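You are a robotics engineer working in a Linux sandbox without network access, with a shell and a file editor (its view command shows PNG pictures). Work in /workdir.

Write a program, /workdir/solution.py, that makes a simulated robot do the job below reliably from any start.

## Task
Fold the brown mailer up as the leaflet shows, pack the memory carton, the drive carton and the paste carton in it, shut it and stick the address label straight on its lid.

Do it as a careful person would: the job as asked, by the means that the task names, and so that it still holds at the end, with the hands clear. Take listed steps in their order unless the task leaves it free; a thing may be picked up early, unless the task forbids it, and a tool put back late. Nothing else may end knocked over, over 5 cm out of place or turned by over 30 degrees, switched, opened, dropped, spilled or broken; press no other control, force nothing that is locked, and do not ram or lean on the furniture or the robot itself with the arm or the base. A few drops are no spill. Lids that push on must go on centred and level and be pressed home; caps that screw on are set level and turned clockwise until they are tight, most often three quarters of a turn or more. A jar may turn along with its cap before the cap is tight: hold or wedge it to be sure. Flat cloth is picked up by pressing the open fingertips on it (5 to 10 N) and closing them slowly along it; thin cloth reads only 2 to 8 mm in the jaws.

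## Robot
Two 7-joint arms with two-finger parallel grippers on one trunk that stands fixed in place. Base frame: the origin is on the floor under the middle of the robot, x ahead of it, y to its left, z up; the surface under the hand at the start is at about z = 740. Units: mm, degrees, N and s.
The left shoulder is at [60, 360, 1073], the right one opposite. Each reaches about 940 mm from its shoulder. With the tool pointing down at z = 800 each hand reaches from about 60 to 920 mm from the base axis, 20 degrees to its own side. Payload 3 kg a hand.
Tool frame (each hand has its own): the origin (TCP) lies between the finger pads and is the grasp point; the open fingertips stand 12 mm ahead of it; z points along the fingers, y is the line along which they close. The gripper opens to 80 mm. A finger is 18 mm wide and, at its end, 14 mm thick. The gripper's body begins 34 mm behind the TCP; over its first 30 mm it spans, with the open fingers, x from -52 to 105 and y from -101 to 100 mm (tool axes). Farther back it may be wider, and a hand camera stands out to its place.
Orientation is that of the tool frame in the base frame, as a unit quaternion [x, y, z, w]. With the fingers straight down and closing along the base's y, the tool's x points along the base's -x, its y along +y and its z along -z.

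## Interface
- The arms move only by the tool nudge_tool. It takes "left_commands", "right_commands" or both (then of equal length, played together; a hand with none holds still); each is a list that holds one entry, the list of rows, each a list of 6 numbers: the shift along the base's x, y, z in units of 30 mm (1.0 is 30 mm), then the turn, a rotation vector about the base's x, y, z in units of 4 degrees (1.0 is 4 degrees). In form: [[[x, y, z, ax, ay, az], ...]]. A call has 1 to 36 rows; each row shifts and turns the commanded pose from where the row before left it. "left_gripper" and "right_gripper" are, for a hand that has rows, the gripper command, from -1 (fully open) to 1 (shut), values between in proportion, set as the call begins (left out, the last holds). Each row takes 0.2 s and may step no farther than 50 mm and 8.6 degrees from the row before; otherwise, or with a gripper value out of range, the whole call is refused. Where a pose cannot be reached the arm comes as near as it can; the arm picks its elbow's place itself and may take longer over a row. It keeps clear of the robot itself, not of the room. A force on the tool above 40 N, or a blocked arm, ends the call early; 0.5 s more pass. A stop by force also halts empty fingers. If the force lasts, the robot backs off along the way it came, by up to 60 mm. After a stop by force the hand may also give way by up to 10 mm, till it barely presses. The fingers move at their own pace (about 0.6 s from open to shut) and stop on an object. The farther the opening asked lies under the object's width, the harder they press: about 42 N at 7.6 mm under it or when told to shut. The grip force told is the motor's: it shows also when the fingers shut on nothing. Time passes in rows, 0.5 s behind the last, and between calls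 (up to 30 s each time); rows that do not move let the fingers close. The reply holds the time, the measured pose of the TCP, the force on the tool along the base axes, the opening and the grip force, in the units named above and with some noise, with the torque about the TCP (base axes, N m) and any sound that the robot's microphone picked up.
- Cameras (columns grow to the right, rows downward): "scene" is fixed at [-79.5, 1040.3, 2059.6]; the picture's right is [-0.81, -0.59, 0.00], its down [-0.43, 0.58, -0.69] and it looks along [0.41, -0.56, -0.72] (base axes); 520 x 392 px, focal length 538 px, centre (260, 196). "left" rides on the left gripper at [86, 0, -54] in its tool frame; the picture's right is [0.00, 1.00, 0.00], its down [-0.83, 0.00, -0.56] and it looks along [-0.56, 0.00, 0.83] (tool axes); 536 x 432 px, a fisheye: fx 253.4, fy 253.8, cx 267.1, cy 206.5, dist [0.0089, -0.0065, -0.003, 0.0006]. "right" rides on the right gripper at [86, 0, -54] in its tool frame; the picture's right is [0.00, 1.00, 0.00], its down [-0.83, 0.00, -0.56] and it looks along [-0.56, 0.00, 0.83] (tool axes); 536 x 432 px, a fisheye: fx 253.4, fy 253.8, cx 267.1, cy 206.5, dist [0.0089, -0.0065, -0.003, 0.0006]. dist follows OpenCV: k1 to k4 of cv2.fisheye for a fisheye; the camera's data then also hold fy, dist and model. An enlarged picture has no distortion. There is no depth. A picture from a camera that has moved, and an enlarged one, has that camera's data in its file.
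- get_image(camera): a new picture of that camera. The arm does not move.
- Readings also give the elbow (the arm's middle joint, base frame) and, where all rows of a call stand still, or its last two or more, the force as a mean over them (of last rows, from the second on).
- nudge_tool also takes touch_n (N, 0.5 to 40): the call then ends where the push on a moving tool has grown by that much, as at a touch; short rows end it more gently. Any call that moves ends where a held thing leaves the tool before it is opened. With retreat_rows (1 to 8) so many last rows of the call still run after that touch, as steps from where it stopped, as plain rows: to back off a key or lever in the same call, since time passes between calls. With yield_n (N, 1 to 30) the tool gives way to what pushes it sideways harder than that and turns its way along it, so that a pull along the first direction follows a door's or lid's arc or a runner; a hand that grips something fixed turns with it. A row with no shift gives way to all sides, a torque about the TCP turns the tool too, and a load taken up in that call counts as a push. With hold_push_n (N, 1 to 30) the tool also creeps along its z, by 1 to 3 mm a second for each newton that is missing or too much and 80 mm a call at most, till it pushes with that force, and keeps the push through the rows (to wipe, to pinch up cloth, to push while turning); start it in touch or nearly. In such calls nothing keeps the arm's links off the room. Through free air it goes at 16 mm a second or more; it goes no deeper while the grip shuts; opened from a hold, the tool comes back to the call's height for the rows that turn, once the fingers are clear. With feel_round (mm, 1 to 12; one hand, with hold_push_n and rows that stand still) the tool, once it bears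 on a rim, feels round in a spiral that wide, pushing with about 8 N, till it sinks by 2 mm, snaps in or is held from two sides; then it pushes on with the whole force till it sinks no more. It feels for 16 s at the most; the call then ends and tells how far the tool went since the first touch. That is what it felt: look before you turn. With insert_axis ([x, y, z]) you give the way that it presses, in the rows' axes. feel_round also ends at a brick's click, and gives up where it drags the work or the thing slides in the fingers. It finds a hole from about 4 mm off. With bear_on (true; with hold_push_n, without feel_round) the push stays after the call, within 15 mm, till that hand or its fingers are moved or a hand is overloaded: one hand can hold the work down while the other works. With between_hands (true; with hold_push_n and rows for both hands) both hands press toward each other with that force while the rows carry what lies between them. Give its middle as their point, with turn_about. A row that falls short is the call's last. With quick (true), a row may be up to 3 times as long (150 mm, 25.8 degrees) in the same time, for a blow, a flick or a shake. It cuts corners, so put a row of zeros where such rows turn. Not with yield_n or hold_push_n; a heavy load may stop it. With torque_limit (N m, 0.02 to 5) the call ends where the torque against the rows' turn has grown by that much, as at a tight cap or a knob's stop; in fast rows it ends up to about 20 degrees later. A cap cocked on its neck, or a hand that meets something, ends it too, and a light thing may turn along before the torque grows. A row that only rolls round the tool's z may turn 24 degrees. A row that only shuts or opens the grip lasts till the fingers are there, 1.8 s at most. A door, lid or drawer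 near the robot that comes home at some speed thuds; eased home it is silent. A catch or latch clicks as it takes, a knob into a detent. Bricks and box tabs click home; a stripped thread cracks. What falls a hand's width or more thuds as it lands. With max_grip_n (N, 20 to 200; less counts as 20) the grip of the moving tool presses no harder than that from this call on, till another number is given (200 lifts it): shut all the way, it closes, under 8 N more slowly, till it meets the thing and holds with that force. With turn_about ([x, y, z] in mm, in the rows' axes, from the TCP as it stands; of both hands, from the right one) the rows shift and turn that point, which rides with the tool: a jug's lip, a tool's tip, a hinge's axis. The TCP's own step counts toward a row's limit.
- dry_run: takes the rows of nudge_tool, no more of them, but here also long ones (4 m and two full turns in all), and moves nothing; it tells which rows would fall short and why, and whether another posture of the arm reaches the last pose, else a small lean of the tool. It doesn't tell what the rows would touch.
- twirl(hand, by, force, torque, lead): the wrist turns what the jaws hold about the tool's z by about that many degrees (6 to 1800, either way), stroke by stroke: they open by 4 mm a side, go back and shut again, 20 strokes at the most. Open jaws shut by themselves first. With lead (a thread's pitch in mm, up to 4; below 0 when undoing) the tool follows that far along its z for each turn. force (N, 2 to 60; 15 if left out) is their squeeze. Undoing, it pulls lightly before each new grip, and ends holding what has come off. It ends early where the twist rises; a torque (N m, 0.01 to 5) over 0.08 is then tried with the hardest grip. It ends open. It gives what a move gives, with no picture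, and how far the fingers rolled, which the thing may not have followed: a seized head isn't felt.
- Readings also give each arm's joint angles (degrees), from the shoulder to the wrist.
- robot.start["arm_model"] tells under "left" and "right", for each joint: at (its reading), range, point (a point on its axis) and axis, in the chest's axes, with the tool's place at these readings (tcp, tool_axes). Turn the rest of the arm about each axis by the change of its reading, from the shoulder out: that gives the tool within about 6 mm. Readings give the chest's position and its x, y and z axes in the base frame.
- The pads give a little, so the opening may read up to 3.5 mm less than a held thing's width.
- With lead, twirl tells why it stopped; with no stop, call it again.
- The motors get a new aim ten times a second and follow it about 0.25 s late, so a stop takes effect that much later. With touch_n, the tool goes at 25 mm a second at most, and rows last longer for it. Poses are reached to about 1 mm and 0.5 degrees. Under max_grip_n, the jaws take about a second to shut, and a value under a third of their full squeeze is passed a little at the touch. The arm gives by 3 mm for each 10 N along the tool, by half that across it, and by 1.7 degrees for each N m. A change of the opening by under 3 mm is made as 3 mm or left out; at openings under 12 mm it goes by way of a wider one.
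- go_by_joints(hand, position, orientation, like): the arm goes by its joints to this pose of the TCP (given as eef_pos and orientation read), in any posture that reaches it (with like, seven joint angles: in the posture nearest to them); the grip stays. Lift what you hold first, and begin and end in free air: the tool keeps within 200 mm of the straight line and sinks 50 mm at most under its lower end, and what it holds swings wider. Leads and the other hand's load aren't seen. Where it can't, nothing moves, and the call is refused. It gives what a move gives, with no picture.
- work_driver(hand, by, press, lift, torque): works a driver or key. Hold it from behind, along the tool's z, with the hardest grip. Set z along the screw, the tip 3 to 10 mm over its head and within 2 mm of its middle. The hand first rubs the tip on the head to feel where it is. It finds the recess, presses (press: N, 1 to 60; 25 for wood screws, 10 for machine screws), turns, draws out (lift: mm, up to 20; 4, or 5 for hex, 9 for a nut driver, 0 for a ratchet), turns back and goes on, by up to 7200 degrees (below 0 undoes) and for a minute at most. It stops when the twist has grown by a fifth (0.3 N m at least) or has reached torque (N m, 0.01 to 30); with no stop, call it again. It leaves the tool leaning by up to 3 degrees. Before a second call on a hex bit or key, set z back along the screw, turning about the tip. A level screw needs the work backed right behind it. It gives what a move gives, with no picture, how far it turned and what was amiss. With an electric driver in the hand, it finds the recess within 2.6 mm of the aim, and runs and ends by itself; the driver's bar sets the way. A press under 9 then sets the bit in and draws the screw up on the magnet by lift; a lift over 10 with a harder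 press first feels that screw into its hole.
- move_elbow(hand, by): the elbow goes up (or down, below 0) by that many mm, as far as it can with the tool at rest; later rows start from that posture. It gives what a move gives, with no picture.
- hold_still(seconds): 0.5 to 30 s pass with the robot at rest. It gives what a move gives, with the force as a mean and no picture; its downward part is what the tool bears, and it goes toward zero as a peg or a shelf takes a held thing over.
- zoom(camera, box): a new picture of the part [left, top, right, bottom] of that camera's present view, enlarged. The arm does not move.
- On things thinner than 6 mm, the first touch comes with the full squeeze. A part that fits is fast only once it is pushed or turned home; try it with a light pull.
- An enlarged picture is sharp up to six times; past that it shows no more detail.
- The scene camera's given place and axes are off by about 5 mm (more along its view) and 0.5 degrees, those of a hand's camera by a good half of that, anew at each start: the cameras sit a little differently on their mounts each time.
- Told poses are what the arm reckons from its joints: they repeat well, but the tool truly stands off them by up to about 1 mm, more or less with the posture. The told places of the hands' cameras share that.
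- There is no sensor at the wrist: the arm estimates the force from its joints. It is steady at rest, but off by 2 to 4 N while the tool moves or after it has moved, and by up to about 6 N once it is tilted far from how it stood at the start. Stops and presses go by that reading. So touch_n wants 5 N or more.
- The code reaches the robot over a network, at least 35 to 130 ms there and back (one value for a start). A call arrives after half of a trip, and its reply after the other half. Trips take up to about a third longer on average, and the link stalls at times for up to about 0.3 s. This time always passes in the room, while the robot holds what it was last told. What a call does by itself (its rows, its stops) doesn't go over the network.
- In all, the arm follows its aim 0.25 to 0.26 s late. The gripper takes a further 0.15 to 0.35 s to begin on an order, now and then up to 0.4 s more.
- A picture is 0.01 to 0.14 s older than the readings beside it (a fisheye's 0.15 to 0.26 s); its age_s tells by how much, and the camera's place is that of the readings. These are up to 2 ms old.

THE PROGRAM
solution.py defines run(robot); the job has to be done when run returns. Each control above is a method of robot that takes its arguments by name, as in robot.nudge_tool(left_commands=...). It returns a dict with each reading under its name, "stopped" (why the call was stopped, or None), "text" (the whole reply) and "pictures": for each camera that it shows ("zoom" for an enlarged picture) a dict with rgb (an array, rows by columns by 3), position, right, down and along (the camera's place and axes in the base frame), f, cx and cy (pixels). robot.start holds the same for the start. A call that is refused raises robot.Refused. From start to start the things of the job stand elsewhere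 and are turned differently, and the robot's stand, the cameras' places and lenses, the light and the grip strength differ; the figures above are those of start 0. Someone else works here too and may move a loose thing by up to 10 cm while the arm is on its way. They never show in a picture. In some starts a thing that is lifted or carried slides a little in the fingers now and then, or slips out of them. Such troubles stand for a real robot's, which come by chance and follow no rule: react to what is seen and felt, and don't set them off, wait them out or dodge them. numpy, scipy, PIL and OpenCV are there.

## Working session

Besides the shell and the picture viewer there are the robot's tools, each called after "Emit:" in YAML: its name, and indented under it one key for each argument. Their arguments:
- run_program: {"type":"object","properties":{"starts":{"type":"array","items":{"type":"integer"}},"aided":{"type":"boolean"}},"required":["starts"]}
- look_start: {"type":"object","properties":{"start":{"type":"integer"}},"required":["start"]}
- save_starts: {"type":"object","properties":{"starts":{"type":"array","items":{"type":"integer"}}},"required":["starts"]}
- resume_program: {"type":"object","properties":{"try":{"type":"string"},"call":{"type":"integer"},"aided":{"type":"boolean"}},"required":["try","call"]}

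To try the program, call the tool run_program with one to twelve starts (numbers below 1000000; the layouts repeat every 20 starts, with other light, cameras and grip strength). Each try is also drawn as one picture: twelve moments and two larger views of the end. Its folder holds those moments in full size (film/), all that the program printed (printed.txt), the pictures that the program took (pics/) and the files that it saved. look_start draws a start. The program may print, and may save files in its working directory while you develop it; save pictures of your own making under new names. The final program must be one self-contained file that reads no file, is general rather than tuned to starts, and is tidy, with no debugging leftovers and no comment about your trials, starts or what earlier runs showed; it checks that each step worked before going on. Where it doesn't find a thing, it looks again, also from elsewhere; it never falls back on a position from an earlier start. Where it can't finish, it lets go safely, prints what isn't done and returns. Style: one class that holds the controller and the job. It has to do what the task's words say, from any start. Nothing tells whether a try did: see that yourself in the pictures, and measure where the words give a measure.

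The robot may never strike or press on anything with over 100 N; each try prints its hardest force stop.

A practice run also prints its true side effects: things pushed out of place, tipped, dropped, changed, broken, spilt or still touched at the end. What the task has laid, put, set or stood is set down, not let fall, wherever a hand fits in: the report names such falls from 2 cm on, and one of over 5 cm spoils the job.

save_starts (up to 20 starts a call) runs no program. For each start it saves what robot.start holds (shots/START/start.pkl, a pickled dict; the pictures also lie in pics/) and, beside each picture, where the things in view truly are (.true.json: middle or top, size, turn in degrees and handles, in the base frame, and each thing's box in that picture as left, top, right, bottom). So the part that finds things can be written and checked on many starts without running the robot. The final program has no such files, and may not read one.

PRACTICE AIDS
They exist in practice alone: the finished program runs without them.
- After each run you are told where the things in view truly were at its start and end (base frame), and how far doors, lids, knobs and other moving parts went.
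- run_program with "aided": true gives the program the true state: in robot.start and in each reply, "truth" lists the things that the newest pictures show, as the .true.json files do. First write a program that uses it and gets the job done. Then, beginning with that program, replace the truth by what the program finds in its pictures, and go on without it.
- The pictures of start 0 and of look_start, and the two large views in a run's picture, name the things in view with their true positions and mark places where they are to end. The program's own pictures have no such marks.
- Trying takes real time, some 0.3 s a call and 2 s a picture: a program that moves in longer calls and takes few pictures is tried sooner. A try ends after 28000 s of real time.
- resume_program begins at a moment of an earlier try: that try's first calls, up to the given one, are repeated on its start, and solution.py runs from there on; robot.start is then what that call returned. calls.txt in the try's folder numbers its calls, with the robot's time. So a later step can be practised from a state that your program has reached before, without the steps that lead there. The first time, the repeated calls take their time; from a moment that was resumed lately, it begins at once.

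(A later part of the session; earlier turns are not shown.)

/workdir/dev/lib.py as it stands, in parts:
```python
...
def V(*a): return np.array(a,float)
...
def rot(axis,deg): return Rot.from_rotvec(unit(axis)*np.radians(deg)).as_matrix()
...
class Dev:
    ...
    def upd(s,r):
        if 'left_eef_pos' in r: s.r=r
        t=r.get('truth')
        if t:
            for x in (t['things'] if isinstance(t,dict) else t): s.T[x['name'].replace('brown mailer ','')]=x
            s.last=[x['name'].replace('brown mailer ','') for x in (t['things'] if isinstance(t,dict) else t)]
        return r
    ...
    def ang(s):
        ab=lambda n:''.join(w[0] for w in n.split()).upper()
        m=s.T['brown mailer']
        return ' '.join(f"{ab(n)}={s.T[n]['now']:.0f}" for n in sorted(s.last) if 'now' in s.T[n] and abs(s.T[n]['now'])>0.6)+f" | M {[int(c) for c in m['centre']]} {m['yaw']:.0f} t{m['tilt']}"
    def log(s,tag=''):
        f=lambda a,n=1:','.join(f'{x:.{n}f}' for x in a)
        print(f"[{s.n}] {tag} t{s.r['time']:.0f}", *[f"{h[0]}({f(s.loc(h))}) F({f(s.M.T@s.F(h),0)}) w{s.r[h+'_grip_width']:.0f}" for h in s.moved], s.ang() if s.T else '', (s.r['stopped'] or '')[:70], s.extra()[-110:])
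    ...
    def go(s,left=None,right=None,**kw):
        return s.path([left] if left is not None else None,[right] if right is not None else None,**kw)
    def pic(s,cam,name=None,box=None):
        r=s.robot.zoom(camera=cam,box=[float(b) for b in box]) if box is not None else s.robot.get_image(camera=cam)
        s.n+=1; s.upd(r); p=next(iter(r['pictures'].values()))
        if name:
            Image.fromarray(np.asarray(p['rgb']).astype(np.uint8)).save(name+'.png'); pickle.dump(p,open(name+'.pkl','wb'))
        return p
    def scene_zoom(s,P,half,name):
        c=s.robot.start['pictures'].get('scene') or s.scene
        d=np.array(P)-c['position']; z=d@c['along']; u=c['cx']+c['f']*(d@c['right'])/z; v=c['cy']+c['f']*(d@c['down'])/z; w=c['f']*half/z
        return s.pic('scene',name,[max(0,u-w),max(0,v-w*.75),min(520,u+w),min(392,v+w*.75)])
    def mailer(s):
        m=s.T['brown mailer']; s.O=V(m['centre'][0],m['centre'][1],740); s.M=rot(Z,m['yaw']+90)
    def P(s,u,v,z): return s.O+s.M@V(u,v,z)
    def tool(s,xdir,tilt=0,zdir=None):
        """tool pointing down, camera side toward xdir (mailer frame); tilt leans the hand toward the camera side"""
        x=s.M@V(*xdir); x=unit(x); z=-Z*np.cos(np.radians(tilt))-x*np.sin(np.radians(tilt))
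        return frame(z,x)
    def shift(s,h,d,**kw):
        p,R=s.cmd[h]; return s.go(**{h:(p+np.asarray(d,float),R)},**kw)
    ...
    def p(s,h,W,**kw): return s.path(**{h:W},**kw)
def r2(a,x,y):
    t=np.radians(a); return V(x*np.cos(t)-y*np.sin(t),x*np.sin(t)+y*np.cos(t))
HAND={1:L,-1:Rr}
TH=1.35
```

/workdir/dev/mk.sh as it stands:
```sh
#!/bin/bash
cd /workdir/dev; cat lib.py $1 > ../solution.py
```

Emit:
run_program:
  starts: [14]
  aided: true

```text
start 14: the program ran to its end; ended at 40 s after 22 calls; force stops 0; side effects: parcel left inner is still touched; picture: runs/014_start14/film.png
truly, at the start (base frame, mm): brown mailer middle [451.0, 35.0, 741.0], turned -82.0 degrees; memory carton middle [798.0, -246.0, 748.0], turned 85.0 degrees; brown mailer inside top [455.0, 36.0, 743.0], turned -82.0 degrees; drive carton middle [484.0, -247.0, 748.0], turned 158.0 degrees; paste carton middle [646.0, -228.0, 748.0], turned -40.0 degrees; address label middle [600.0, 312.0, 815.0], turned -72.0 degrees; brown mailer right inner wall middle [481.0, -169.0, 741.0], turned to 0.0 degrees (shut 90.0, open 0.0); brown mailer left lid wing middle [613.0, 172.0, 741.0], turned to 0.0 degrees (shut 90.0, open 0.0); brown mailer left back ear middle [522.0, 167.0, 741.0], turned to 0.0 degrees (shut 90.0, open 0.0); label feeder middle [639.0, 325.0, 777.0], turned -72.0 degrees; brown mailer right wall top middle [475.0, -133.0, 741.0], turned to 0.0 degrees (shut 90.0, open 0.0); brown mailer lid middle [629.0, 61.0, 741.0], turned to -0.0 degrees (shut 90.0, open 0.0); brown mailer back wall middle [541.0, 48.0, 741.0], turned to -0.0 degrees (shut 90.0, open 0.0); brown mailer tuck flap middle [713.0, 73.0, 741.0], turned to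 -0.0 degrees (shut 90.0, open 0.0); brown mailer right outer wall middle [470.0, -96.0, 741.0], turned to -0.0 degrees (shut 90.0, open 0.0); brown mailer left outer wall middle [432.0, 166.0, 741.0], turned to -0.0 degrees (shut 90.0, open 0.0)
truly, at the end (base frame, mm): brown mailer middle [450.0, 35.0, 742.0], turned -82.0 degrees; memory carton middle [798.0, -246.0, 748.0], turned 85.0 degrees; brown mailer inside top [454.0, 35.0, 743.0], turned -82.0 degrees; drive carton middle [484.0, -247.0, 748.0], turned 158.0 degrees; paste carton middle [646.0, -228.0, 748.0], turned -40.0 degrees; address label middle [600.0, 312.0, 815.0], turned -72.0 degrees; brown mailer left inner wall middle [423.0, 240.0, 741.0], turned to 1.0 degrees (shut 90.0, open 0.0); brown mailer left wall top middle [428.0, 203.0, 741.0], turned to -0.9 degrees (shut 90.0, open 0.0); brown mailer left outer wall middle [433.0, 166.0, 741.0], turned to -0.0 degrees (shut 90.0, open 0.0); brown mailer left front ear middle [360.0, 144.0, 769.0], turned to 0.1 degrees (shut 90.0, open 0.0); brown mailer left back ear middle [522.0, 166.0, 746.0], turned to 1.3 degrees (shut 90.0, open 0.0); brown mailer right front ear middle [392.0, -94.0, 769.0], turned to 0.0 degrees (shut 90.0, open 0.0); brown mailer right inner wall middle [477.0, -170.0, 742.0], turned to -0.0 degrees (shut 90.0, open 0.0); brown mailer right wall top middle [473.0, -134.0, 742.0], turned to -0.0 degrees (shut 90.0, open 0.0); brown mailer left lid wing middle [609.0, 169.0, 768.0], turned to 1.2 degrees (shut 90.0, open 0.0); brown mailer right outer wall middle [468.0, -97.0, 742.0], turned to 0.1 degrees (shut 90.0, open 0.0)
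truly, parts that move: brown mailer right inner wall turns from 90 (shut) to 0 (open) degrees: 0 at the start, 0 to 0 on the way, -0 at the end; brown mailer left lid wing turns from 90 (shut) to 0 (open) degrees: 0 at the start, 0 to 1.5 on the way, 1.2 at the end; brown mailer left back ear turns from 90 (shut) to 0 (open) degrees: 0 at the start, 0 to 1.8 on the way, 1.3 at the end; brown mailer right wall top turns from 90 (shut) to 0 (open) degrees: 0 at the start, 0 to 0 on the way, -0 at the end; brown mailer lid turns from 90 (shut) to 0 (open) degrees: -0 at the start, -0 to 41.1 on the way, 12.9 at the end; brown mailer back wall turns from 90 (shut) to 0 (open) degrees: -0 at the start, -0.4 to 12.9 on the way, 6.5 at the end; brown mailer tuck flap turns from 90 (shut) to 0 (open) degrees: -0 at the start, -0 to -0 on the way, 0 at the end; brown mailer right outer wall turns from 90 (shut) to 0 (open) degrees: -0 at the start, -0 to 0.2 on the way, 0.1 at the end
[3] bear t6 l(-0.0,191.6,14.7) F(-5,3,29) w66 LIW=1 | M [451, 35, 742] -82 t0  
[4] press t8 r(-137.3,64.1,11.0) F(-5,-1,0) w0 LIW=1 | M [452, 35, 742] -82 t0  
[5] a20 t9 r(-134.3,64.0,32.3) F(-5,-1,-2) w0 FW=7 LIW=5 LOW=-5 LWT=4 | M [454, 36, 758] -81 t4  
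[6] a45 t11 r(-120.7,63.8,57.1) F(-7,-1,-1) w0 FW=33 LIW=3 LWT=2 | M [459, 36, 757] -80 t5  
[7] a90 t13 r(-73.4,64.1,80.0) F(-3,-2,3) w0 FW=83 LBE=2 LIW=1 LLW=2 LOW=2 LWT=-1 | M [459, 35, 745] -80 t2  
[8] a120 t15 r(-39.0,64.9,72.6) F(-2,-0,2) w0 FW=114 LBE=1 LIW=1 LLW=1 LWT=-1 | M [459, 35, 742] -80 t0  
[9] free t17 r(-34.6,64.2,117.3) F(1,-0,-1) w0 FW=57 LBE=1 LIW=1 LLW=1 LWT=-1 | M [459, 35, 742] -80 t0  
[9] 5s t22 r(-34.7,64.3,117.0) F(1,-0,-1) w0 FW=57 LBE=1 LIW=1 LLW=1 LWT=-1 | M [459, 35, 742] -80 t0  
[11] press t28 r(229.0,-119.6,13.7) F(12,-10,-1) w0 LBE=1 LIW=1 LWT=-1 | M [450, 35, 742] -82 t0  
[12] a10 t29 r(226.6,-118.4,41.2) F(10,-9,-1) w0 BW=4 LBE=2 LIW=1 LOW=2 LWT=-1 L=4 RLW=1 | M [450, 35, 745] -83 t2  
[13] a25 t30 r(215.6,-117.1,79.9) F(9,-7,1) w0 BW=13 LBE=1 LIW=1 LOW=2 LWT=-1 L=14 RLW=8 | M [449, 35, 745] -83 t2  
[14] a45 t32 r(182.3,-113.6,123.3) F(4,-2,0) w0 LBE=1 LIW=1 LLW=1 LOW=2 L=41 RLW=14 | M [449, 35, 748] -83 t3  
[15] a70 t34 r(125.1,-112.5,161.5) F(1,0,-2) w0 BW=6 LBE=1 LIW=1 LLW=1 LWT=-1 L=13 RLW=5 | M [450, 35, 742] -83 t0  
[16] a100 t36 r(43.8,-112.2,170.9) F(0,-0,-1) w0 LBE=1 LIW=1 LWT=-1 RLW=5 | M [450, 35, 742] -82 t0  
[17] a130 t38 r(-30.6,-112.2,136.8) F(1,1,-0) w0 FW=56 LBE=1 LIW=1 LWT=-1 | M [450, 35, 742] -82 t0  
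[20] free t40 r(-46.0,-192.3,182.9) F(0,1,-1) w0 LBE=1 LIW=1 LLW=1 LWT=-1 | M [450, 35, 742] -82 t0
```

```bash
cd /workdir && cut -c1-110 runs/014_start14/calls.txt | head -14; cat > dev/e8.py <<'E'
def run(robot):
    d=Dev(robot); d.mailer(); H,W=L,Rr
    RW=d.tool((0,-1,0)); v=30
    def pp(a,depth=12):
        E=V(0,TH)+(r2(a,69,-TH)-V(0,depth) if a<90 else r2(a,69-depth,-TH))
        return d.P(-56.5-E[0]-14,v,E[1]+12),RW
    d.p(W,[(d.P(-135,v,110),RW),pp(45)],step=30)
    a0=45
    def fold(top,dwell,back):
        nonlocal a0
        d.p(W,[pp(a) for a in np.linspace(a0,top,8)[1:]],step=30,tag=f'fold{top}')
        if dwell: d.upd(robot.hold_still(seconds=dwell)); d.log(f'dwell{dwell}')
        d.p(W,[pp(a) for a in np.linspace(top,back,6)[1:]],step=30,tag='   rest'); a0=back
    fold(90,10,45); fold(115,10,45); fold(115,0,45); fold(140,0,50); fold(170,0,50); fold(170,10,50)
    d.upd(robot.hold_still(seconds=20)); d.log('20s')
E
dev/mk.sh e8.py
```

```text
1 3.2 s nudge_tool
2 4.4 s nudge_tool
3 6.0 s nudge_tool
4 7.5 s nudge_tool
5 9.1 s nudge_tool
6 10.6 s nudge_tool
7 13.0 s nudge_tool
8 14.7 s nudge_tool
9 16.6 s nudge_tool
10 22.2 s hold_still
11 25.6 s nudge_tool
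12 27.5 s nudge_tool
13 29.1 s nudge_tool
14 30.2 s nudge_tool
```

Emit:
resume_program:
  try: "014_start14"
  call: 10
  aided: true

```text
start 14: the program ran to its end; ended at 98 s after 17 calls; force stops 1, the hardest at 46 N; side effects: parcel left inner is still touched; picture: runs/015_start14/film.png
truly, at the start (base frame, mm): brown mailer middle [451.0, 35.0, 741.0], turned -82.0 degrees; memory carton middle [798.0, -246.0, 748.0], turned 85.0 degrees; brown mailer inside top [455.0, 36.0, 743.0], turned -82.0 degrees; drive carton middle [484.0, -247.0, 748.0], turned 158.0 degrees; paste carton middle [646.0, -228.0, 748.0], turned -40.0 degrees; address label middle [600.0, 312.0, 815.0], turned -72.0 degrees; brown mailer right inner wall middle [481.0, -169.0, 741.0], turned to 0.0 degrees (shut 90.0, open 0.0); brown mailer left lid wing middle [613.0, 172.0, 741.0], turned to 0.0 degrees (shut 90.0, open 0.0); brown mailer left back ear middle [522.0, 167.0, 741.0], turned to 0.0 degrees (shut 90.0, open 0.0); label feeder middle [639.0, 325.0, 777.0], turned -72.0 degrees; brown mailer right wall top middle [475.0, -133.0, 741.0], turned to 0.0 degrees (shut 90.0, open 0.0); brown mailer lid middle [629.0, 61.0, 741.0], turned to -0.0 degrees (shut 90.0, open 0.0); brown mailer back wall middle [541.0, 48.0, 741.0], turned to -0.0 degrees (shut 90.0, open 0.0); brown mailer tuck flap middle [713.0, 73.0, 741.0], turned to -0.0 degrees (shut 90.0, open 0.0); brown mailer right outer wall middle [470.0, -96.0, 741.0], turned to -0.0 degrees (shut 90.0, open 0.0); brown mailer left outer wall middle [432.0, 166.0, 741.0], turned to -0.0 degrees (shut 90.0, open 0.0)
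truly, at the end (base frame, mm): brown mailer middle [510.0, 48.0, 741.0], turned -77.0 degrees; memory carton middle [798.0, -246.0, 748.0], turned 85.0 degrees; brown mailer inside top [514.0, 49.0, 743.0], turned -77.0 degrees; drive carton middle [484.0, -247.0, 748.0], turned 158.0 degrees; paste carton middle [646.0, -228.0, 748.0], turned -40.0 degrees; address label middle [600.0, 312.0, 815.0], turned -72.0 degrees; brown mailer left inner wall middle [462.0, 249.0, 741.0], turned to 0.1 degrees (shut 90.0, open 0.0); brown mailer left wall top middle [471.0, 213.0, 742.0], turned to -0.1 degrees (shut 90.0, open 0.0); brown mailer left outer wall middle [479.0, 177.0, 742.0], turned to 0.0 degrees (shut 90.0, open 0.0); brown mailer left front ear middle [420.0, 150.0, 773.0], turned to -0.7 degrees (shut 90.0, open 0.0); brown mailer front wall middle [447.0, 33.0, 774.0], turned to 76.9 degrees (shut 90.0, open 0.0); brown mailer left back ear middle [569.0, 185.0, 742.0], turned to 1.1 degrees (shut 90.0, open 0.0); brown mailer right front ear middle [475.0, -84.0, 773.0], turned to -0.7 degrees (shut 90.0, open 0.0); brown mailer back wall middle [598.0, 68.0, 741.0], turned to -0.0 degrees (shut 90.0, open 0.0); brown mailer left lid wing middle [659.0, 198.0, 742.0], turned to 1.1 degrees (shut 90.0, open 0.0); label feeder middle [639.0, 325.0, 777.0], turned -72.0 degrees
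truly, parts that move: brown mailer right inner wall turns from 90 (shut) to 0 (open) degrees: 0 at the start, 0 to 0 on the way, 0 at the end; brown mailer left lid wing turns from 90 (shut) to 0 (open) degrees: 0 at the start, 0 to 1.5 on the way, 1.1 at the end; brown mailer left back ear turns from 90 (shut) to 0 (open) degrees: 0 at the start, 0 to 1.7 on the way, 1.1 at the end; brown mailer right wall top turns from 90 (shut) to 0 (open) degrees: 0 at the start, 0 to 0 on the way, 0 at the end; brown mailer lid turns from 90 (shut) to 0 (open) degrees: -0 at the start, -0 to -0 on the way, -0 at the end; brown mailer back wall turns from 90 (shut) to 0 (open) degrees: -0 at the start, -0.4 to -0 on the way, -0 at the end; brown mailer tuck flap turns from 90 (shut) to 0 (open) degrees: -0 at the start, -0 to -0 on the way, -0 at the end; brown mailer right outer wall turns from 90 (shut) to 0 (open) degrees: -0 at the start, -0 to 0.2 on the way, 0.1 at the end
[2] fold90 t26 r(-72.3,30.5,70.5) F(-2,1,-0) w0 FW=90 LBE=1 LIW=1 LLW=1 LWT=-1 | M [458, 35, 742] -80 t0  
[2] dwell10 t37 r(-72.3,30.5,70.5) F(-1,1,-0) w0 FW=90 LBE=1 LIW=1 LLW=1 LWT=-1 | M [458, 35, 742] -80 t0  
[3]    rest t38 r(-120.8,29.9,49.5) F(1,-0,-1) w0 FW=57 LBE=1 LIW=1 LLW=1 LWT=-1 | M [458, 35, 742] -80 t0  
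[4] fold115 t40 r(-48.9,30.3,65.9) F(-2,2,1) w0 FW=114 LBE=1 LIW=1 LLW=1 LWT=-1 | M [458, 35, 742] -80 t0  
[4] dwell10 t51 r(-48.8,30.2,65.9) F(-2,2,1) w0 FW=114 LBE=1 LIW=1 LLW=1 LWT=-1 | M [458, 35, 742] -80 t0  
[5]    rest t52 r(-120.4,30.1,49.5) F(0,1,-0) w0 FW=66 LBE=1 LIW=1 LLW=1 LWT=-1 | M [458, 35, 742] -80 t0  
[6] fold115 t54 r(-48.4,30.0,66.0) F(-3,2,-0) w0 FW=114 LBE=1 LIW=1 LLW=1 LWT=-1 | M [458, 35, 742] -80 t0  
[7]    rest t56 r(-121.2,30.2,49.2) F(-1,1,-0) w0 FW=66 LBE=1 LIW=1 LLW=1 LWT=-1 | M [458, 35, 742] -80 t0  
[8] fold140 t58 r(-29.4,30.2,52.7) F(-5,0,5) w0 FW=137 LBE=1 LFE=-2 LIW=1 LLW=1 LWT=-1 RFE=-2 | M [458, 35, 741] -80 t0  
[9]    rest t59 r(-116.7,30.6,53.2) F(1,1,-1) w0 FW=70 LBE=1 LFE=-1 LIW=1 LLW=1 LWT=-1 RFE=-1 | M [458, 35, 742] -80 t0  
[10] fold170 t62 r(-16.3,32.5,49.2) F(0,0,5) w0 FW=138 LBE=1 LFE=-7 LWT=-1 RFE=-7 | M [476, 41, 741] -78 t0 stopped in row 7 (right hand): the force on the tool passed its limit  
[11]    rest t63 r(-117.2,28.7,49.9) F(1,1,-1) w0 FW=75 LBE=1 LFE=-1 LLW=1 RFE=-1 | M [480, 42, 742] -78 t0  
[12] fold170 t65 r(-13.7,29.5,26.1) F(-1,-2,14) w0 FW=135 LBE=1 LFE=-1 RFE=-1 | M [505, 47, 741] -78 t0  
[12] dwell10 t76 r(-14.0,29.7,25.9) F(-2,-1,12) w0 FW=135 LBE=1 LFE=-1 RFE=-1 | M [505, 47, 741] -78 t0  
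[13]    rest t77 r(-117.1,29.0,49.1) F(1,0,-0) w0 FW=77 LBE=1 LFE=-1 LLW=1 RFE=-1 | M [510, 48, 742] -77 t0  
[13] 20s t98 r(-117.0,29.2,49.4) F(0,0,-1) w0 FW=77 LBE=1 LFE=-1 LLW=1 RFE=-1 | M [510, 48, 741] -77 t0
```

```bash
cd /workdir && tail -2 runs/015_start14/calls.txt; cat >> dev/lib.py <<'E'
def fw_pose(d,sd,a,r=57,v=65,lean=15):
    """hand on side sd gripping the front wall standing at angle a"""
    E=r2(a,r,0); return d.P(-56.5-E[0],sd*v,TH+E[1]), rot(d.M@Y,a-90)@d.tool((0,sd,0),lean)
def chain_edge(a,rel,depth):
    I=V(98,TH)+r2(a,68.3,0)+r2(a+rel/2,6.8,0); ab=a+rel
    return I+(r2(ab,67.4,-TH)-V(0,depth) if ab<90 else r2(ab,67.4-depth,-TH))
E
cat > dev/e9.py <<'E'
def run(robot):
    d=Dev(robot); d.mailer(); sd=1; W,H=HAND[sd],HAND[-sd]
    RW=d.tool((-1,0,0))
    d.go(**{W:(d.P(0,192,110),d.cmd[W][1]),H:(d.P(-110,0,130),d.cmd[H][1])},step=40)
    d.go(**{W:(d.P(-95,150,120),RW),H:fw_pose(d,-sd,77,110)},grip={H:40,W:0},step=45,turn=8)
    d.p(H,[fw_pose(d,-sd,77)],step=20)
    d.p(H,[fw_pose(d,-sd,77)]*4,grip={H:0},tag='grasp')
    d.p(H,[fw_pose(d,-sd,a) for a in (83,90)],tag='upright')
    def ear(e,z=45,rho=30):
        t=np.radians(e); o=TH+9*abs(np.cos(t))+15*abs(np.sin(t))
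        return d.P(-56.5+rho*np.sin(t)-o*np.cos(t),sd*(95+rho*np.cos(t)+o*np.sin(t)),z+12),RW
    d.p(W,[ear(-20,100),ear(-20)],step=30)
    d.p(W,[ear(e) for e in range(0,131,13)],step=20,tag='ear130')
    d.upd(robot.hold_still(seconds=5))
    d.p(W,[ear(110),ear(90),ear(60),ear(50),ear(50,100)],step=30,tag='rest')
    tcp=lambda E,g,u=0:(d.P(u,sd*(E[0]+14+g/2),E[1]+12),RW)
    d.p(W,[tcp(V(248,100),0),tcp(V(248,5),0)],step=40)
    arc=lambda a,r:tcp(V(169.7,TH)+r2(a,r,-TH)-V(0,.2*(a==0)),0)
    d.p(W,[arc(0,77),arc(0,67)],step=4,tag='press')
    d.p(W,[arc(a,67.5) for a in range(5,81,5)],step=8,tag='lift80')
    d.p(W,[arc(80,85),arc(45,95)],step=20,tag='free')
    d.p(W,[tcp(V(246,60),80),tcp(V(246,12),80)],grip={W:80},step=20)
    for A in (((5,25),(20,32),(32,42),(45,50)),((60,56),(75,62),(90,70)),((90,80),(90,90))):
        d.p(W,[tcp(chain_edge(a,rel,15),80) for a,rel in A],step=15,tag=f'roll{A[-1]}')
    d.scene_zoom(d.P(-20,70,50),130,'a0')
    d.p(W,[(d.P(0,sd*94.6,70),RW)],step=8,tag='down1')
    d.p(W,[(d.P(0,sd*94.6,45),RW)],step=8,tag='down2')
    d.pic(W,'a1')
    for g in (50,30,18):
        d.p(W,[d.cmd[W]]*3,grip={W:g},tag=f'pinch{g}')
    d.p(W,[d.cmd[W]]*4,grip={W:0},tag='pinch0')
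    d.pic(W,'a2')
    d.p(W,[d.cmd[W]]*4,grip={W:50},tag='open')
    d.p(H,[d.cmd[H]]*4,grip={H:50},tag='openH')
    d.shift(W,V(0,0,90),tag='up')
    d.pic(W,'a3'); d.scene_zoom(d.P(-20,70,50),130,'a4')
E
dev/mk.sh e9.py
```

```text
26 77.2 s nudge_tool
27 97.7 s hold_still
```

Emit:
resume_program:
  try: "015_start14"
  call: 26
  aided: true

```text
start 14: the program crashed; ended at 113 s after 17 calls; force stops 1, the hardest at 46 N; side effects: parcel front is still touched; picture: runs/016_start14/film.png
truly, at the start (base frame, mm): brown mailer middle [451.0, 35.0, 741.0], turned -82.0 degrees; memory carton middle [798.0, -246.0, 748.0], turned 85.0 degrees; brown mailer inside top [455.0, 36.0, 743.0], turned -82.0 degrees; drive carton middle [484.0, -247.0, 748.0], turned 158.0 degrees; paste carton middle [646.0, -228.0, 748.0], turned -40.0 degrees; address label middle [600.0, 312.0, 815.0], turned -72.0 degrees; brown mailer right inner wall middle [481.0, -169.0, 741.0], turned to 0.0 degrees (shut 90.0, open 0.0); brown mailer left lid wing middle [613.0, 172.0, 741.0], turned to 0.0 degrees (shut 90.0, open 0.0); brown mailer left back ear middle [522.0, 167.0, 741.0], turned to 0.0 degrees (shut 90.0, open 0.0); label feeder middle [639.0, 325.0, 777.0], turned -72.0 degrees; brown mailer right wall top middle [475.0, -133.0, 741.0], turned to 0.0 degrees (shut 90.0, open 0.0); brown mailer lid middle [629.0, 61.0, 741.0], turned to -0.0 degrees (shut 90.0, open 0.0); brown mailer back wall middle [541.0, 48.0, 741.0], turned to -0.0 degrees (shut 90.0, open 0.0); brown mailer tuck flap middle [713.0, 73.0, 741.0], turned to -0.0 degrees (shut 90.0, open 0.0); brown mailer right outer wall middle [470.0, -96.0, 741.0], turned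 to -0.0 degrees (shut 90.0, open 0.0); brown mailer left outer wall middle [432.0, 166.0, 741.0], turned to -0.0 degrees (shut 90.0, open 0.0)
truly, at the end (base frame, mm): brown mailer middle [511.0, 48.0, 742.0], turned -77.0 degrees; brown mailer inside top [515.0, 49.0, 743.0], turned -77.0 degrees; drive carton middle [484.0, -247.0, 748.0], turned 158.0 degrees; address label middle [600.0, 312.0, 815.0], turned -72.0 degrees; brown mailer right front ear middle [483.0, -82.0, 774.0], turned to -0.7 degrees (shut 90.0, open 0.0); brown mailer left front ear middle [457.0, 139.0, 774.0], turned to 75.1 degrees (shut 90.0, open 0.0); brown mailer front wall middle [456.0, 35.0, 776.0], turned to 89.9 degrees (shut 90.0, open 0.0); brown mailer left outer wall middle [481.0, 177.0, 742.0], turned to 0.0 degrees (shut 90.0, open 0.0); brown mailer right outer wall middle [541.0, -81.0, 742.0], turned to 0.3 degrees (shut 90.0, open 0.0); brown mailer left wall top middle [472.0, 213.0, 743.0], turned to 25.3 degrees (shut 90.0, open 0.0); brown mailer left inner wall middle [465.0, 244.0, 762.0], turned to 5.0 degrees (shut 90.0, open 0.0); brown mailer left back ear middle [570.0, 185.0, 742.0], turned to 1.1 degrees (shut 90.0, open 0.0); brown mailer right wall top middle [549.0, -118.0, 742.0], turned to 0.0 degrees (shut 90.0, open 0.0); brown mailer back wall middle [599.0, 68.0, 742.0], turned to 0.1 degrees (shut 90.0, open 0.0); brown mailer right inner wall middle [558.0, -154.0, 742.0], turned to -0.0 degrees (shut 90.0, open 0.0); brown mailer right back ear middle [625.0, -49.0, 742.0], turned to 0.3 degrees (shut 90.0, open 0.0)
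truly, parts that move: brown mailer right inner wall turns from 90 (shut) to 0 (open) degrees: 0 at the start, 0 to 0 on the way, -0 at the end; brown mailer left lid wing turns from 90 (shut) to 0 (open) degrees: 0 at the start, 0 to 1.3 on the way, 1.1 at the end; brown mailer left back ear turns from 90 (shut) to 0 (open) degrees: 0 at the start, 0 to 1.4 on the way, 1.1 at the end; brown mailer right wall top turns from 90 (shut) to 0 (open) degrees: 0 at the start, 0 to 0 on the way, 0 at the end; brown mailer lid turns from 90 (shut) to 0 (open) degrees: -0 at the start, -0 to -0 on the way, 0 at the end; brown mailer back wall turns from 90 (shut) to 0 (open) degrees: -0 at the start, -0 to 0.1 on the way, 0.1 at the end; brown mailer tuck flap turns from 90 (shut) to 0 (open) degrees: -0 at the start, -0 to -0 on the way, -0 at the end; brown mailer right outer wall turns from 90 (shut) to 0 (open) degrees: -0 at the start, -0 to 0.3 on the way, 0.3 at the end
[4] grasp t84 r(-68.3,-64.9,57.5) F(-0,1,-0) w3 FW=77 LBE=1 LFE=-1 LLW=1 RFE=-1 | M [511, 48, 742] -77 t0  
[5] upright t85 r(-55.8,-64.9,58.9) F(-0,1,-1) w3 FW=90 LBE=1 LFE=-1 LLW=1 RFE=-1 | M [511, 48, 742] -77 t0  
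[7] ear130 t90 l(-21.3,89.6,56.6) F(1,1,1) w0 FW=90 LBE=1 LFE=130 LLW=1 RFE=-1 | M [510, 48, 742] -77 t0  
[8] rest t97 l(-45.2,128.5,111.6) F(-2,-0,0) w0 FW=90 LBE=1 LFE=75 LLW=1 RFE=-1 | M [511, 48, 742] -77 t0  
[10] press t100 l(-0.4,251.2,12.0) F(-2,5,5) w0 FW=90 LBE=1 LFE=75 LLW=1 RFE=-1 | M [511, 47, 742] -77 t0  
[11] lift80 t104 l(0.7,196.8,78.9) F(-1,4,2) w0 FW=90 LBE=1 LFE=75 LIW=19 LLW=1 LWT=59 RFE=-1 | M [511, 47, 742] -77 t0  
[12] free t105 l(-0.5,251.8,78.7) F(-0,-0,2) w0 FW=90 LBE=1 LFE=75 LIW=5 LLW=1 LWT=26 RFE=-1 | M [511, 48, 742] -77 t0  
[14] roll(45, 50) t110 l(0.5,199.3,119.5) F(0,1,2) w80 FW=90 LBE=1 LFE=75 LIW=5 LLW=1 LWT=25 RFE=-1 | M [511, 48, 742] -77 t0  
[15] roll(90, 70) t112 l(0.4,99.2,105.0) F(-2,1,2) w80 FW=90 LBE=1 LFE=75 LIW=5 LLW=1 LWT=25 RFE=-1 | M [511, 48, 742] -77 t0  
[16] roll(90, 90) t113 l(0.6,94.7,86.3) F(1,1,-0) w80 FW=90 LBE=1 LFE=75 LIW=5 LLW=1 LWT=25 RFE=-1 | M [511, 48, 742] -77 t0  
Traceback (most recent call last):
  File "solution.py", line 125, in run
    d.scene_zoom(d.P(-20,70,50),130,'a0')
    ~~~~~~~~~~~~^^^^^^^^^^^^^^^^^^^^^^^^^
  File "solution.py", line 65, in scene_zoom
    c=s.robot.start['pictures'].get('scene') or s.scene
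                                                ^^^^^^^
AttributeError: 'Dev' object has no attribute 'scene'
```

```bash
cd /workdir && python3 - <<'E'
s=open('dev/lib.py').read()
s=s.replace("        c=s.robot.start['pictures'].get('scene') or s.scene\n","        if not hasattr(s,'scene'): s.scene=s.robot.start.get('pictures',{}).get('scene') or s.pic('scene')\n        c=s.scene\n")
open('dev/lib.py','w').write(s)
E
cat runs/016_start14/calls.txt | tail -8 | tr '\n' ';'
cat > dev/e10.py <<'E'
def run(robot):
    d=Dev(robot); d.mailer(); sd=1; W,H=HAND[sd],HAND[-sd]
    RW=d.tool((-1,0,0))
    tcp=lambda E,g,u=0:(d.P(u,sd*(E[0]+14+g/2),E[1]+12),RW)
    d.p(W,[tcp(V(246,60),80),tcp(V(246,15),80)],grip={W:80},step=20)
    for A in (((233,20),(210,45)),((185,62),(160,80)),((130,98),(95,108)),((65,108),(50,98)),((42,85),(40.6,72))):
        d.p(W,[tcp(E,80) for E in A],step=15,tag=f'roll{A[-1]}')
    d.scene_zoom(d.P(-20,70,50),130,'a0')
    d.p(W,[(d.P(0,sd*94.6,70),RW)],step=8,tag='down1')
    d.p(W,[(d.P(0,sd*94.6,45),RW)],step=8,tag='down2')
    d.pic(W,'a1')
    for g in (50,30,18):
        d.p(W,[d.cmd[W]]*3,grip={W:g},tag=f'pinch{g}')
    d.p(W,[d.cmd[W]]*4,grip={W:0},tag='pinch0')
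    d.pic(W,'a2')
    d.p(W,[d.cmd[W]]*4,grip={W:50},tag='open')
    d.p(H,[d.cmd[H]]*4,grip={H:50},tag='openH')
    d.shift(W,V(0,0,90),tag='up')
    d.pic(W,'a3'); d.scene_zoom(d.P(-20,70,50),130,'a4')
E
dev/mk.sh e10.py
```

```text
36 98.7 s nudge_tool;37 100.3 s nudge_tool;38 104.0 s nudge_tool;39 105.4 s nudge_tool;40 107.1 s nudge_tool;41 109.9 s nudge_tool;42 112.2 s nudge_tool;43 113.2 s nudge_tool;
```

Emit:
resume_program:
  try: "016_start14"
  call: 39
  aided: true

```text
start 14: the program ran to its end; ended at 130 s after 21 calls; force stops 0; side effects: none; picture: runs/017_start14/film.png
truly, at the start (base frame, mm): brown mailer middle [451.0, 35.0, 741.0], turned -82.0 degrees; memory carton middle [798.0, -246.0, 748.0], turned 85.0 degrees; brown mailer inside top [455.0, 36.0, 743.0], turned -82.0 degrees; drive carton middle [484.0, -247.0, 748.0], turned 158.0 degrees; paste carton middle [646.0, -228.0, 748.0], turned -40.0 degrees; address label middle [600.0, 312.0, 815.0], turned -72.0 degrees; brown mailer right inner wall middle [481.0, -169.0, 741.0], turned to 0.0 degrees (shut 90.0, open 0.0); brown mailer left lid wing middle [613.0, 172.0, 741.0], turned to 0.0 degrees (shut 90.0, open 0.0); brown mailer left back ear middle [522.0, 167.0, 741.0], turned to 0.0 degrees (shut 90.0, open 0.0); label feeder middle [639.0, 325.0, 777.0], turned -72.0 degrees; brown mailer right wall top middle [475.0, -133.0, 741.0], turned to 0.0 degrees (shut 90.0, open 0.0); brown mailer lid middle [629.0, 61.0, 741.0], turned to -0.0 degrees (shut 90.0, open 0.0); brown mailer back wall middle [541.0, 48.0, 741.0], turned to -0.0 degrees (shut 90.0, open 0.0); brown mailer tuck flap middle [713.0, 73.0, 741.0], turned to -0.0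 degrees (shut 90.0, open 0.0); brown mailer right outer wall middle [470.0, -96.0, 741.0], turned to -0.0 degrees (shut 90.0, open 0.0); brown mailer left outer wall middle [432.0, 166.0, 741.0], turned to -0.0 degrees (shut 90.0, open 0.0)
truly, at the end (base frame, mm): brown mailer middle [511.0, 48.0, 742.0], turned -77.0 degrees; brown mailer inside top [515.0, 49.0, 743.0], turned -77.0 degrees; drive carton middle [484.0, -247.0, 748.0], turned 158.0 degrees; address label middle [600.0, 312.0, 815.0], turned -72.0 degrees; brown mailer right front ear middle [476.0, -84.0, 773.0], turned to -0.7 degrees (shut 90.0, open 0.0); brown mailer front wall middle [449.0, 33.0, 774.0], turned to 77.1 degrees (shut 90.0, open 0.0); brown mailer left front ear middle [449.0, 137.0, 779.0], turned to 75.1 degrees (shut 90.0, open 0.0); brown mailer right outer wall middle [541.0, -81.0, 742.0], turned to 0.3 degrees (shut 90.0, open 0.0); brown mailer right wall top middle [550.0, -118.0, 742.0], turned to 0.0 degrees (shut 90.0, open 0.0); brown mailer left outer wall middle [481.0, 177.0, 742.0], turned to 1.0 degrees (shut 90.0, open 0.0); brown mailer left inner wall middle [466.0, 240.0, 768.0], turned to 4.7 degrees (shut 90.0, open 0.0); brown mailer left wall top middle [473.0, 213.0, 745.0], turned to 34.0 degrees (shut 90.0, open 0.0); brown mailer left back ear middle [571.0, 185.0, 742.0], turned to 1.1 degrees (shut 90.0, open 0.0); brown mailer right inner wall middle [558.0, -153.0, 742.0], turned to -0.0 degrees (shut 90.0, open 0.0); brown mailer right back ear middle [625.0, -49.0, 742.0], turned to 0.3 degrees (shut 90.0, open 0.0); brown mailer back wall middle [599.0, 68.0, 741.0], turned to 0.0 degrees (shut 90.0, open 0.0)
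truly, parts that move: brown mailer right inner wall turns from 90 (shut) to 0 (open) degrees: 0 at the start, 0 to 0 on the way, -0 at the end; brown mailer left lid wing turns from 90 (shut) to 0 (open) degrees: 0 at the start, 0 to 1.2 on the way, 1.1 at the end; brown mailer left back ear turns from 90 (shut) to 0 (open) degrees: 0 at the start, 0 to 1.2 on the way, 1.1 at the end; brown mailer right wall top turns from 90 (shut) to 0 (open) degrees: 0 at the start, 0 to 0 on the way, 0 at the end; brown mailer lid turns from 90 (shut) to 0 (open) degrees: -0 at the start, -0 to -0 on the way, 0 at the end; brown mailer back wall turns from 90 (shut) to 0 (open) degrees: -0 at the start, -0 to 0.3 on the way, 0 at the end; brown mailer tuck flap turns from 90 (shut) to 0 (open) degrees: -0 at the start, -0 to -0 on the way, -0 at the end; brown mailer right outer wall turns from 90 (shut) to 0 (open) degrees: -0 at the start, -0 to 0.3 on the way, 0.3 at the end
[2] roll(210, 45) t108 l(0.2,264.0,57.3) F(-0,3,0) w80 FW=90 LBE=1 LFE=75 LIW=12 LLW=1 LWT=42 RFE=-1 | M [511, 47, 742] -77 t0  
[3] roll(160, 80) t110 l(0.8,213.8,91.3) F(0,3,-0) w80 FW=89 LBE=1 LFE=76 LIW=17 LLW=1 LOW=15 LWT=65 RFE=-1 | M [511, 48, 742] -77 t0  
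[4] roll(95, 108) t112 l(-0.3,149.4,119.6) F(-2,1,1) w80 FW=90 LBE=1 LFE=75 LIW=5 LLW=1 LOW=1 LWT=34 RFE=-1 | M [511, 48, 742] -77 t0  
[5] roll(50, 98) t114 l(0.7,104.2,110.1) F(0,0,-1) w80 FW=90 LBE=1 LFE=75 LIW=5 LLW=1 LOW=1 LWT=34 RFE=-1 | M [511, 48, 742] -77 t0  
[6] roll(40.6, 72) t115 l(0.3,94.9,84.1) F(-0,1,2) w80 FW=90 LBE=1 LFE=75 LIW=5 LLW=1 LOW=1 LWT=34 RFE=-1 | M [511, 48, 742] -77 t0  
[9] down1 t116 l(0.2,95.0,70.1) F(0,0,1) w80 FW=90 LBE=1 LFE=75 LIW=5 LLW=1 LOW=1 LWT=34 RFE=-1 | M [511, 48, 742] -77 t0  
[10] down2 t117 l(0.7,94.8,45.3) F(0,1,1) w80 FW=90 LBE=1 LFE=75 LIW=5 LLW=1 LOW=1 LWT=34 RFE=-1 | M [511, 48, 742] -77 t0  
[12] pinch50 t119 l(0.6,94.8,45.1) F(0,1,1) w50 FW=90 LBE=1 LFE=75 LIW=5 LOW=1 LWT=34 RFE=-1 | M [511, 48, 742] -77 t0  
[13] pinch30 t121 l(0.6,94.8,45.1) F(0,1,1) w30 FW=90 LBE=1 LFE=75 LIW=5 LOW=1 LWT=34 RFE=-1 | M [511, 48, 742] -77 t0  
[14] pinch18 t122 l(0.5,94.8,45.1) F(0,1,1) w18 FW=90 LBE=1 LFE=82 LIW=5 LOW=1 LWT=34 RFE=-1 | M [511, 48, 742] -77 t0  
[15] pinch0 t124 l(0.6,94.8,45.2) F(0,1,1) w2 FW=90 LBE=1 LFE=90 LIW=5 LOW=1 LWT=34 RFE=-1 | M [511, 48, 742] -77 t0  
[17] open t126 l(0.6,94.7,44.8) F(0,0,1) w50 FW=90 LBE=1 LFE=75 LIW=5 LOW=1 LWT=34 RFE=-1 | M [511, 48, 742] -77 t0  
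[18] openH t128 r(-56.5,-64.2,59.0) F(-0,-1,-1) w50 FW=77 LBE=1 LFE=75 LIW=5 LOW=1 LWT=34 RFE=-1 | M [511, 48, 742] -77 t0  
[19] up t130 l(0.8,95.3,135.1) F(1,-1,-0) w50 FW=77 LBE=1 LFE=75 LIW=5 LOW=1 LWT=34 RFE=-1 | M [511, 48, 742] -77 t0
```

```bash
cd /workdir && python3 - <<'E'
s=open('dev/e10.py').read()
a=s.index("    tcp=lambda"); b=s.index("    d.scene_zoom(d.P(-20,70,50),130,'a0')")
s=s[:a]+'''    def tcp(v,z,lean=0,g=0,u=0):
        c=V(v,z)+r2(-lean,14+g/2,12); return d.P(u,sd*c[0],c[1]),rot(d.M@X,-sd*lean)@RW
    d.p(W,[tcp(250,60,15),tcp(242,15,25)],step=20)
    for A in (((228,16,25),(210,32,25)),((185,52,25),(165,62,25)),((150,76,20),(130,88,10)),((110,92,0),)):
        d.p(W,[tcp(*E) for E in A],step=15,tag=f'roll{A[-1]}')
    d.p(W,[d.cmd[W]]*4,grip={W:80},tag='opened')
    d.p(W,[tcp(*E,0,80) for E in ((55,88),(45,80),(40.6,72))],step=10,tag='over')
'''+s[b:]
open('dev/e10.py','w').write(s)
s=open('dev/lib.py').read()
s=s.replace("abs(s.T[n]['now'])>0.6","abs(s.T[n]['now'])>1.6")
open('dev/lib.py','w').write(s)
E
dev/mk.sh e10.py
```

```text
(no output)
```

Emit:
resume_program:
  try: "016_start14"
  call: 39
  aided: true

```text
start 14: the program ran to its end; ended at 131 s after 22 calls; force stops 0; side effects: none; picture: runs/018_start14/film.png
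truly, at the start (base frame, mm): brown mailer middle [451.0, 35.0, 741.0], turned -82.0 degrees; memory carton middle [798.0, -246.0, 748.0], turned 85.0 degrees; brown mailer inside top [455.0, 36.0, 743.0], turned -82.0 degrees; drive carton middle [484.0, -247.0, 748.0], turned 158.0 degrees; paste carton middle [646.0, -228.0, 748.0], turned -40.0 degrees; address label middle [600.0, 312.0, 815.0], turned -72.0 degrees; brown mailer right inner wall middle [481.0, -169.0, 741.0], turned to 0.0 degrees (shut 90.0, open 0.0); brown mailer left lid wing middle [613.0, 172.0, 741.0], turned to 0.0 degrees (shut 90.0, open 0.0); brown mailer left back ear middle [522.0, 167.0, 741.0], turned to 0.0 degrees (shut 90.0, open 0.0); label feeder middle [639.0, 325.0, 777.0], turned -72.0 degrees; brown mailer right wall top middle [475.0, -133.0, 741.0], turned to 0.0 degrees (shut 90.0, open 0.0); brown mailer lid middle [629.0, 61.0, 741.0], turned to -0.0 degrees (shut 90.0, open 0.0); brown mailer back wall middle [541.0, 48.0, 741.0], turned to -0.0 degrees (shut 90.0, open 0.0); brown mailer tuck flap middle [713.0, 73.0, 741.0], turned to -0.0 degrees (shut 90.0, open 0.0); brown mailer right outer wall middle [470.0, -96.0, 741.0], turned to -0.0 degrees (shut 90.0, open 0.0); brown mailer left outer wall middle [432.0, 166.0, 741.0], turned to -0.0 degrees (shut 90.0, open 0.0)
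truly, at the end (base frame, mm): brown mailer middle [511.0, 48.0, 742.0], turned -77.0 degrees; brown mailer inside top [515.0, 49.0, 743.0], turned -77.0 degrees; drive carton middle [484.0, -247.0, 748.0], turned 158.0 degrees; address label middle [600.0, 312.0, 815.0], turned -72.0 degrees; brown mailer right front ear middle [476.0, -84.0, 773.0], turned to -0.7 degrees (shut 90.0, open 0.0); brown mailer front wall middle [449.0, 33.0, 774.0], turned to 77.1 degrees (shut 90.0, open 0.0); brown mailer left front ear middle [449.0, 137.0, 779.0], turned to 75.1 degrees (shut 90.0, open 0.0); brown mailer right outer wall middle [541.0, -81.0, 742.0], turned to 0.3 degrees (shut 90.0, open 0.0); brown mailer right wall top middle [549.0, -118.0, 742.0], turned to 0.0 degrees (shut 90.0, open 0.0); brown mailer left outer wall middle [481.0, 177.0, 742.0], turned to 0.7 degrees (shut 90.0, open 0.0); brown mailer left inner wall middle [467.0, 238.0, 770.0], turned to 5.4 degrees (shut 90.0, open 0.0); brown mailer left wall top middle [473.0, 212.0, 745.0], turned to 39.0 degrees (shut 90.0, open 0.0); brown mailer left back ear middle [571.0, 185.0, 742.0], turned to 1.1 degrees (shut 90.0, open 0.0); brown mailer right inner wall middle [558.0, -153.0, 742.0], turned to -0.0 degrees (shut 90.0, open 0.0); brown mailer right back ear middle [625.0, -49.0, 742.0], turned to 0.3 degrees (shut 90.0, open 0.0); brown mailer back wall middle [599.0, 68.0, 741.0], turned to -0.0 degrees (shut 90.0, open 0.0)
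truly, parts that move: brown mailer right inner wall turns from 90 (shut) to 0 (open) degrees: 0 at the start, 0 to 0 on the way, -0 at the end; brown mailer left lid wing turns from 90 (shut) to 0 (open) degrees: 0 at the start, 0 to 0 on the way, 0 at the end; brown mailer left back ear turns from 90 (shut) to 0 (open) degrees: 0 at the start, 0 to 1.1 on the way, 1.1 at the end; brown mailer right wall top turns from 90 (shut) to 0 (open) degrees: 0 at the start, 0 to 0 on the way, 0 at the end; brown mailer lid turns from 90 (shut) to 0 (open) degrees: -0 at the start, -0 to -0 on the way, -0 at the end; brown mailer back wall turns from 90 (shut) to 0 (open) degrees: -0 at the start, -0 to 0.1 on the way, -0 at the end; brown mailer tuck flap turns from 90 (shut) to 0 (open) degrees: -0 at the start, -0 to -0 on the way, -0 at the end; brown mailer right outer wall turns from 90 (shut) to 0 (open) degrees: -0 at the start, -0 to 0.3 on the way, 0.3 at the end
[2] roll(210, 32, 25) t108 l(1.1,229.3,38.5) F(-1,5,3) w0 FW=90 LFE=75 LIW=9 LWT=34 | M [511, 46, 742] -77 t0  
[3] roll(165, 62, 25) t110 l(0.4,183.5,67.0) F(-2,2,3) w0 FW=90 LFE=75 LIW=18 LOW=5 LWT=70 | M [511, 47, 742] -77 t0  
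[4] roll(130, 88, 10) t111 l(0.7,146.4,97.6) F(-0,2,0) w0 FW=90 LFE=75 LIW=5 LWT=39 | M [511, 48, 742] -77 t0  
[5] roll(110, 92, 0) t112 l(0.2,124.1,103.9) F(-1,0,2) w0 FW=90 LFE=75 LIW=5 LWT=39 | M [511, 48, 742] -77 t0  
[6] opened t114 l(0.1,124.2,104.0) F(-1,1,2) w80 FW=90 LFE=75 LIW=5 LWT=39 | M [511, 48, 742] -77 t0  
[7] over t116 l(0.7,94.8,84.1) F(0,1,3) w80 FW=90 LFE=75 LIW=5 LWT=39 | M [511, 48, 742] -77 t0  
[10] down1 t117 l(0.5,94.7,70.2) F(1,-0,1) w80 FW=90 LFE=75 LIW=5 LWT=39 | M [511, 48, 742] -77 t0  
[11] down2 t118 l(1.0,95.3,45.1) F(-1,0,-1) w80 FW=90 LFE=75 LIW=5 LWT=39 | M [511, 48, 742] -77 t0  
[13] pinch50 t120 l(0.8,95.4,45.2) F(-1,0,-1) w50 FW=90 LFE=75 LIW=5 LWT=39 | M [511, 48, 742] -77 t0  
[14] pinch30 t122 l(0.8,95.3,45.3) F(-1,0,-1) w30 FW=90 LFE=75 LIW=5 LWT=39 | M [511, 48, 742] -77 t0  
[15] pinch18 t123 l(0.8,95.3,45.2) F(-1,0,-1) w18 FW=90 LFE=82 LIW=5 LWT=39 | M [511, 48, 742] -77 t0  
[16] pinch0 t125 l(1.0,95.3,45.3) F(-1,0,-1) w2 FW=90 LFE=90 LIW=5 LWT=39 | M [511, 48, 742] -77 t0  
[18] open t128 l(0.4,95.2,45.2) F(-2,-0,-1) w50 FW=90 LFE=75 LIW=5 LWT=39 | M [511, 48, 742] -77 t0  
[19] openH t130 r(-56.7,-64.5,58.5) F(0,-0,-2) w50 FW=77 LFE=75 LIW=5 LWT=39 | M [511, 48, 742] -77 t0  
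[20] up t131 l(0.1,95.2,134.5) F(-2,-0,-2) w50 FW=77 LFE=75 LIW=5 LWT=39 | M [511, 48, 742] -77 t0
```

```bash
cd /workdir && cat >> dev/lib.py <<'E'
def jaw(d,sd,g,v,z,lean,u=0):
    """body along v; (v,z) is the outer finger's pad edge"""
    c=V(v,z)+r2(90-lean,12,g/2); return d.P(u,sd*c[0],c[1]),rot(d.M@X,-sd*lean)@d.tool((-1,0,0))
def iw_pt(a,b,rho):
    return V(98,TH)+r2(a,68.3,0)+r2(a+(b-a)*.75,6.8,0)+r2(b,rho,-TH)
E
cat > dev/e11.py <<'E'
def run(robot):
    d=Dev(robot); d.mailer(); sd=1; W,H=HAND[sd],HAND[-sd]
    RW=d.tool((-1,0,0)); J=lambda *a:jaw(d,sd,*a)
    tcp=lambda E:(d.P(0,sd*(E[0]+14),E[1]+12),RW)
    arc=lambda a,r:tcp(V(167.5,TH)+r2(a,r,-TH))
    d.p(W,[arc(a,69.5) for a in range(85,111,5)],step=8,tag='lift110')
    d.p(W,[arc(110,90),arc(60,105)],step=25,tag='free')
    d.p(W,[J(45,228,72,22)],grip={W:45})
    d.p(W,[J(45,205,24,22)],step=15,tag='insert')
    d.p(W,[J(13,*iw_pt(0,75,37),25)]*3,grip={W:13},step=10,tag='fork')
    for A in (((15,80),(30,86)),((50,95),(70,103),(88,110))):
        d.p(W,[J(13,*iw_pt(a,b,37),102-b) for a,b in A],step=12,tag=f'carry{A[-1]}')
    d.upd(robot.hold_still(seconds=3))
    d.p(W,[J(58,*iw_pt(70,95,37),5),J(58,*iw_pt(45,70,37),25),J(58,200,150,25)],grip={W:58},step=20,tag='rest')
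    d.p(W,[J(58,235,90,40),J(58,215,45,45)],step=25)
    d.p(W,[J(58,150,38,45)],step=12,tag='s1')
    d.p(W,[J(58,124,44,42),J(58,112,49,30)],step=10,tag='s2')
    d.p(W,[J(58,104,52,20)],step=10,tag='s3')
    d.scene_zoom(d.P(-20,70,50),110,'a0')
    d.p(W,[J(40,104,48,10)],grip={W:40},step=8,tag='s4')
    d.p(W,[J(40,103,38,3)],step=8,tag='s5')
    d.p(W,[J(24,103,35,0)],grip={W:24},step=8,tag='s6')
    d.pic(W,'a1')
    d.p(W,[J(10,99.6,34,0)]*4,grip={W:0},tag='pinch')
    d.pic(W,'a2')
    d.p(W,[d.cmd[W]]*4,grip={W:50},tag='open')
    d.p(H,[d.cmd[H]]*4,grip={H:50},tag='openH')
    d.shift(W,V(0,0,90),tag='up')
    d.pic(W,'a3'); d.scene_zoom(d.P(-20,70,50),110,'a4')
E
dev/mk.sh e11.py
```

```text
(no output)
```

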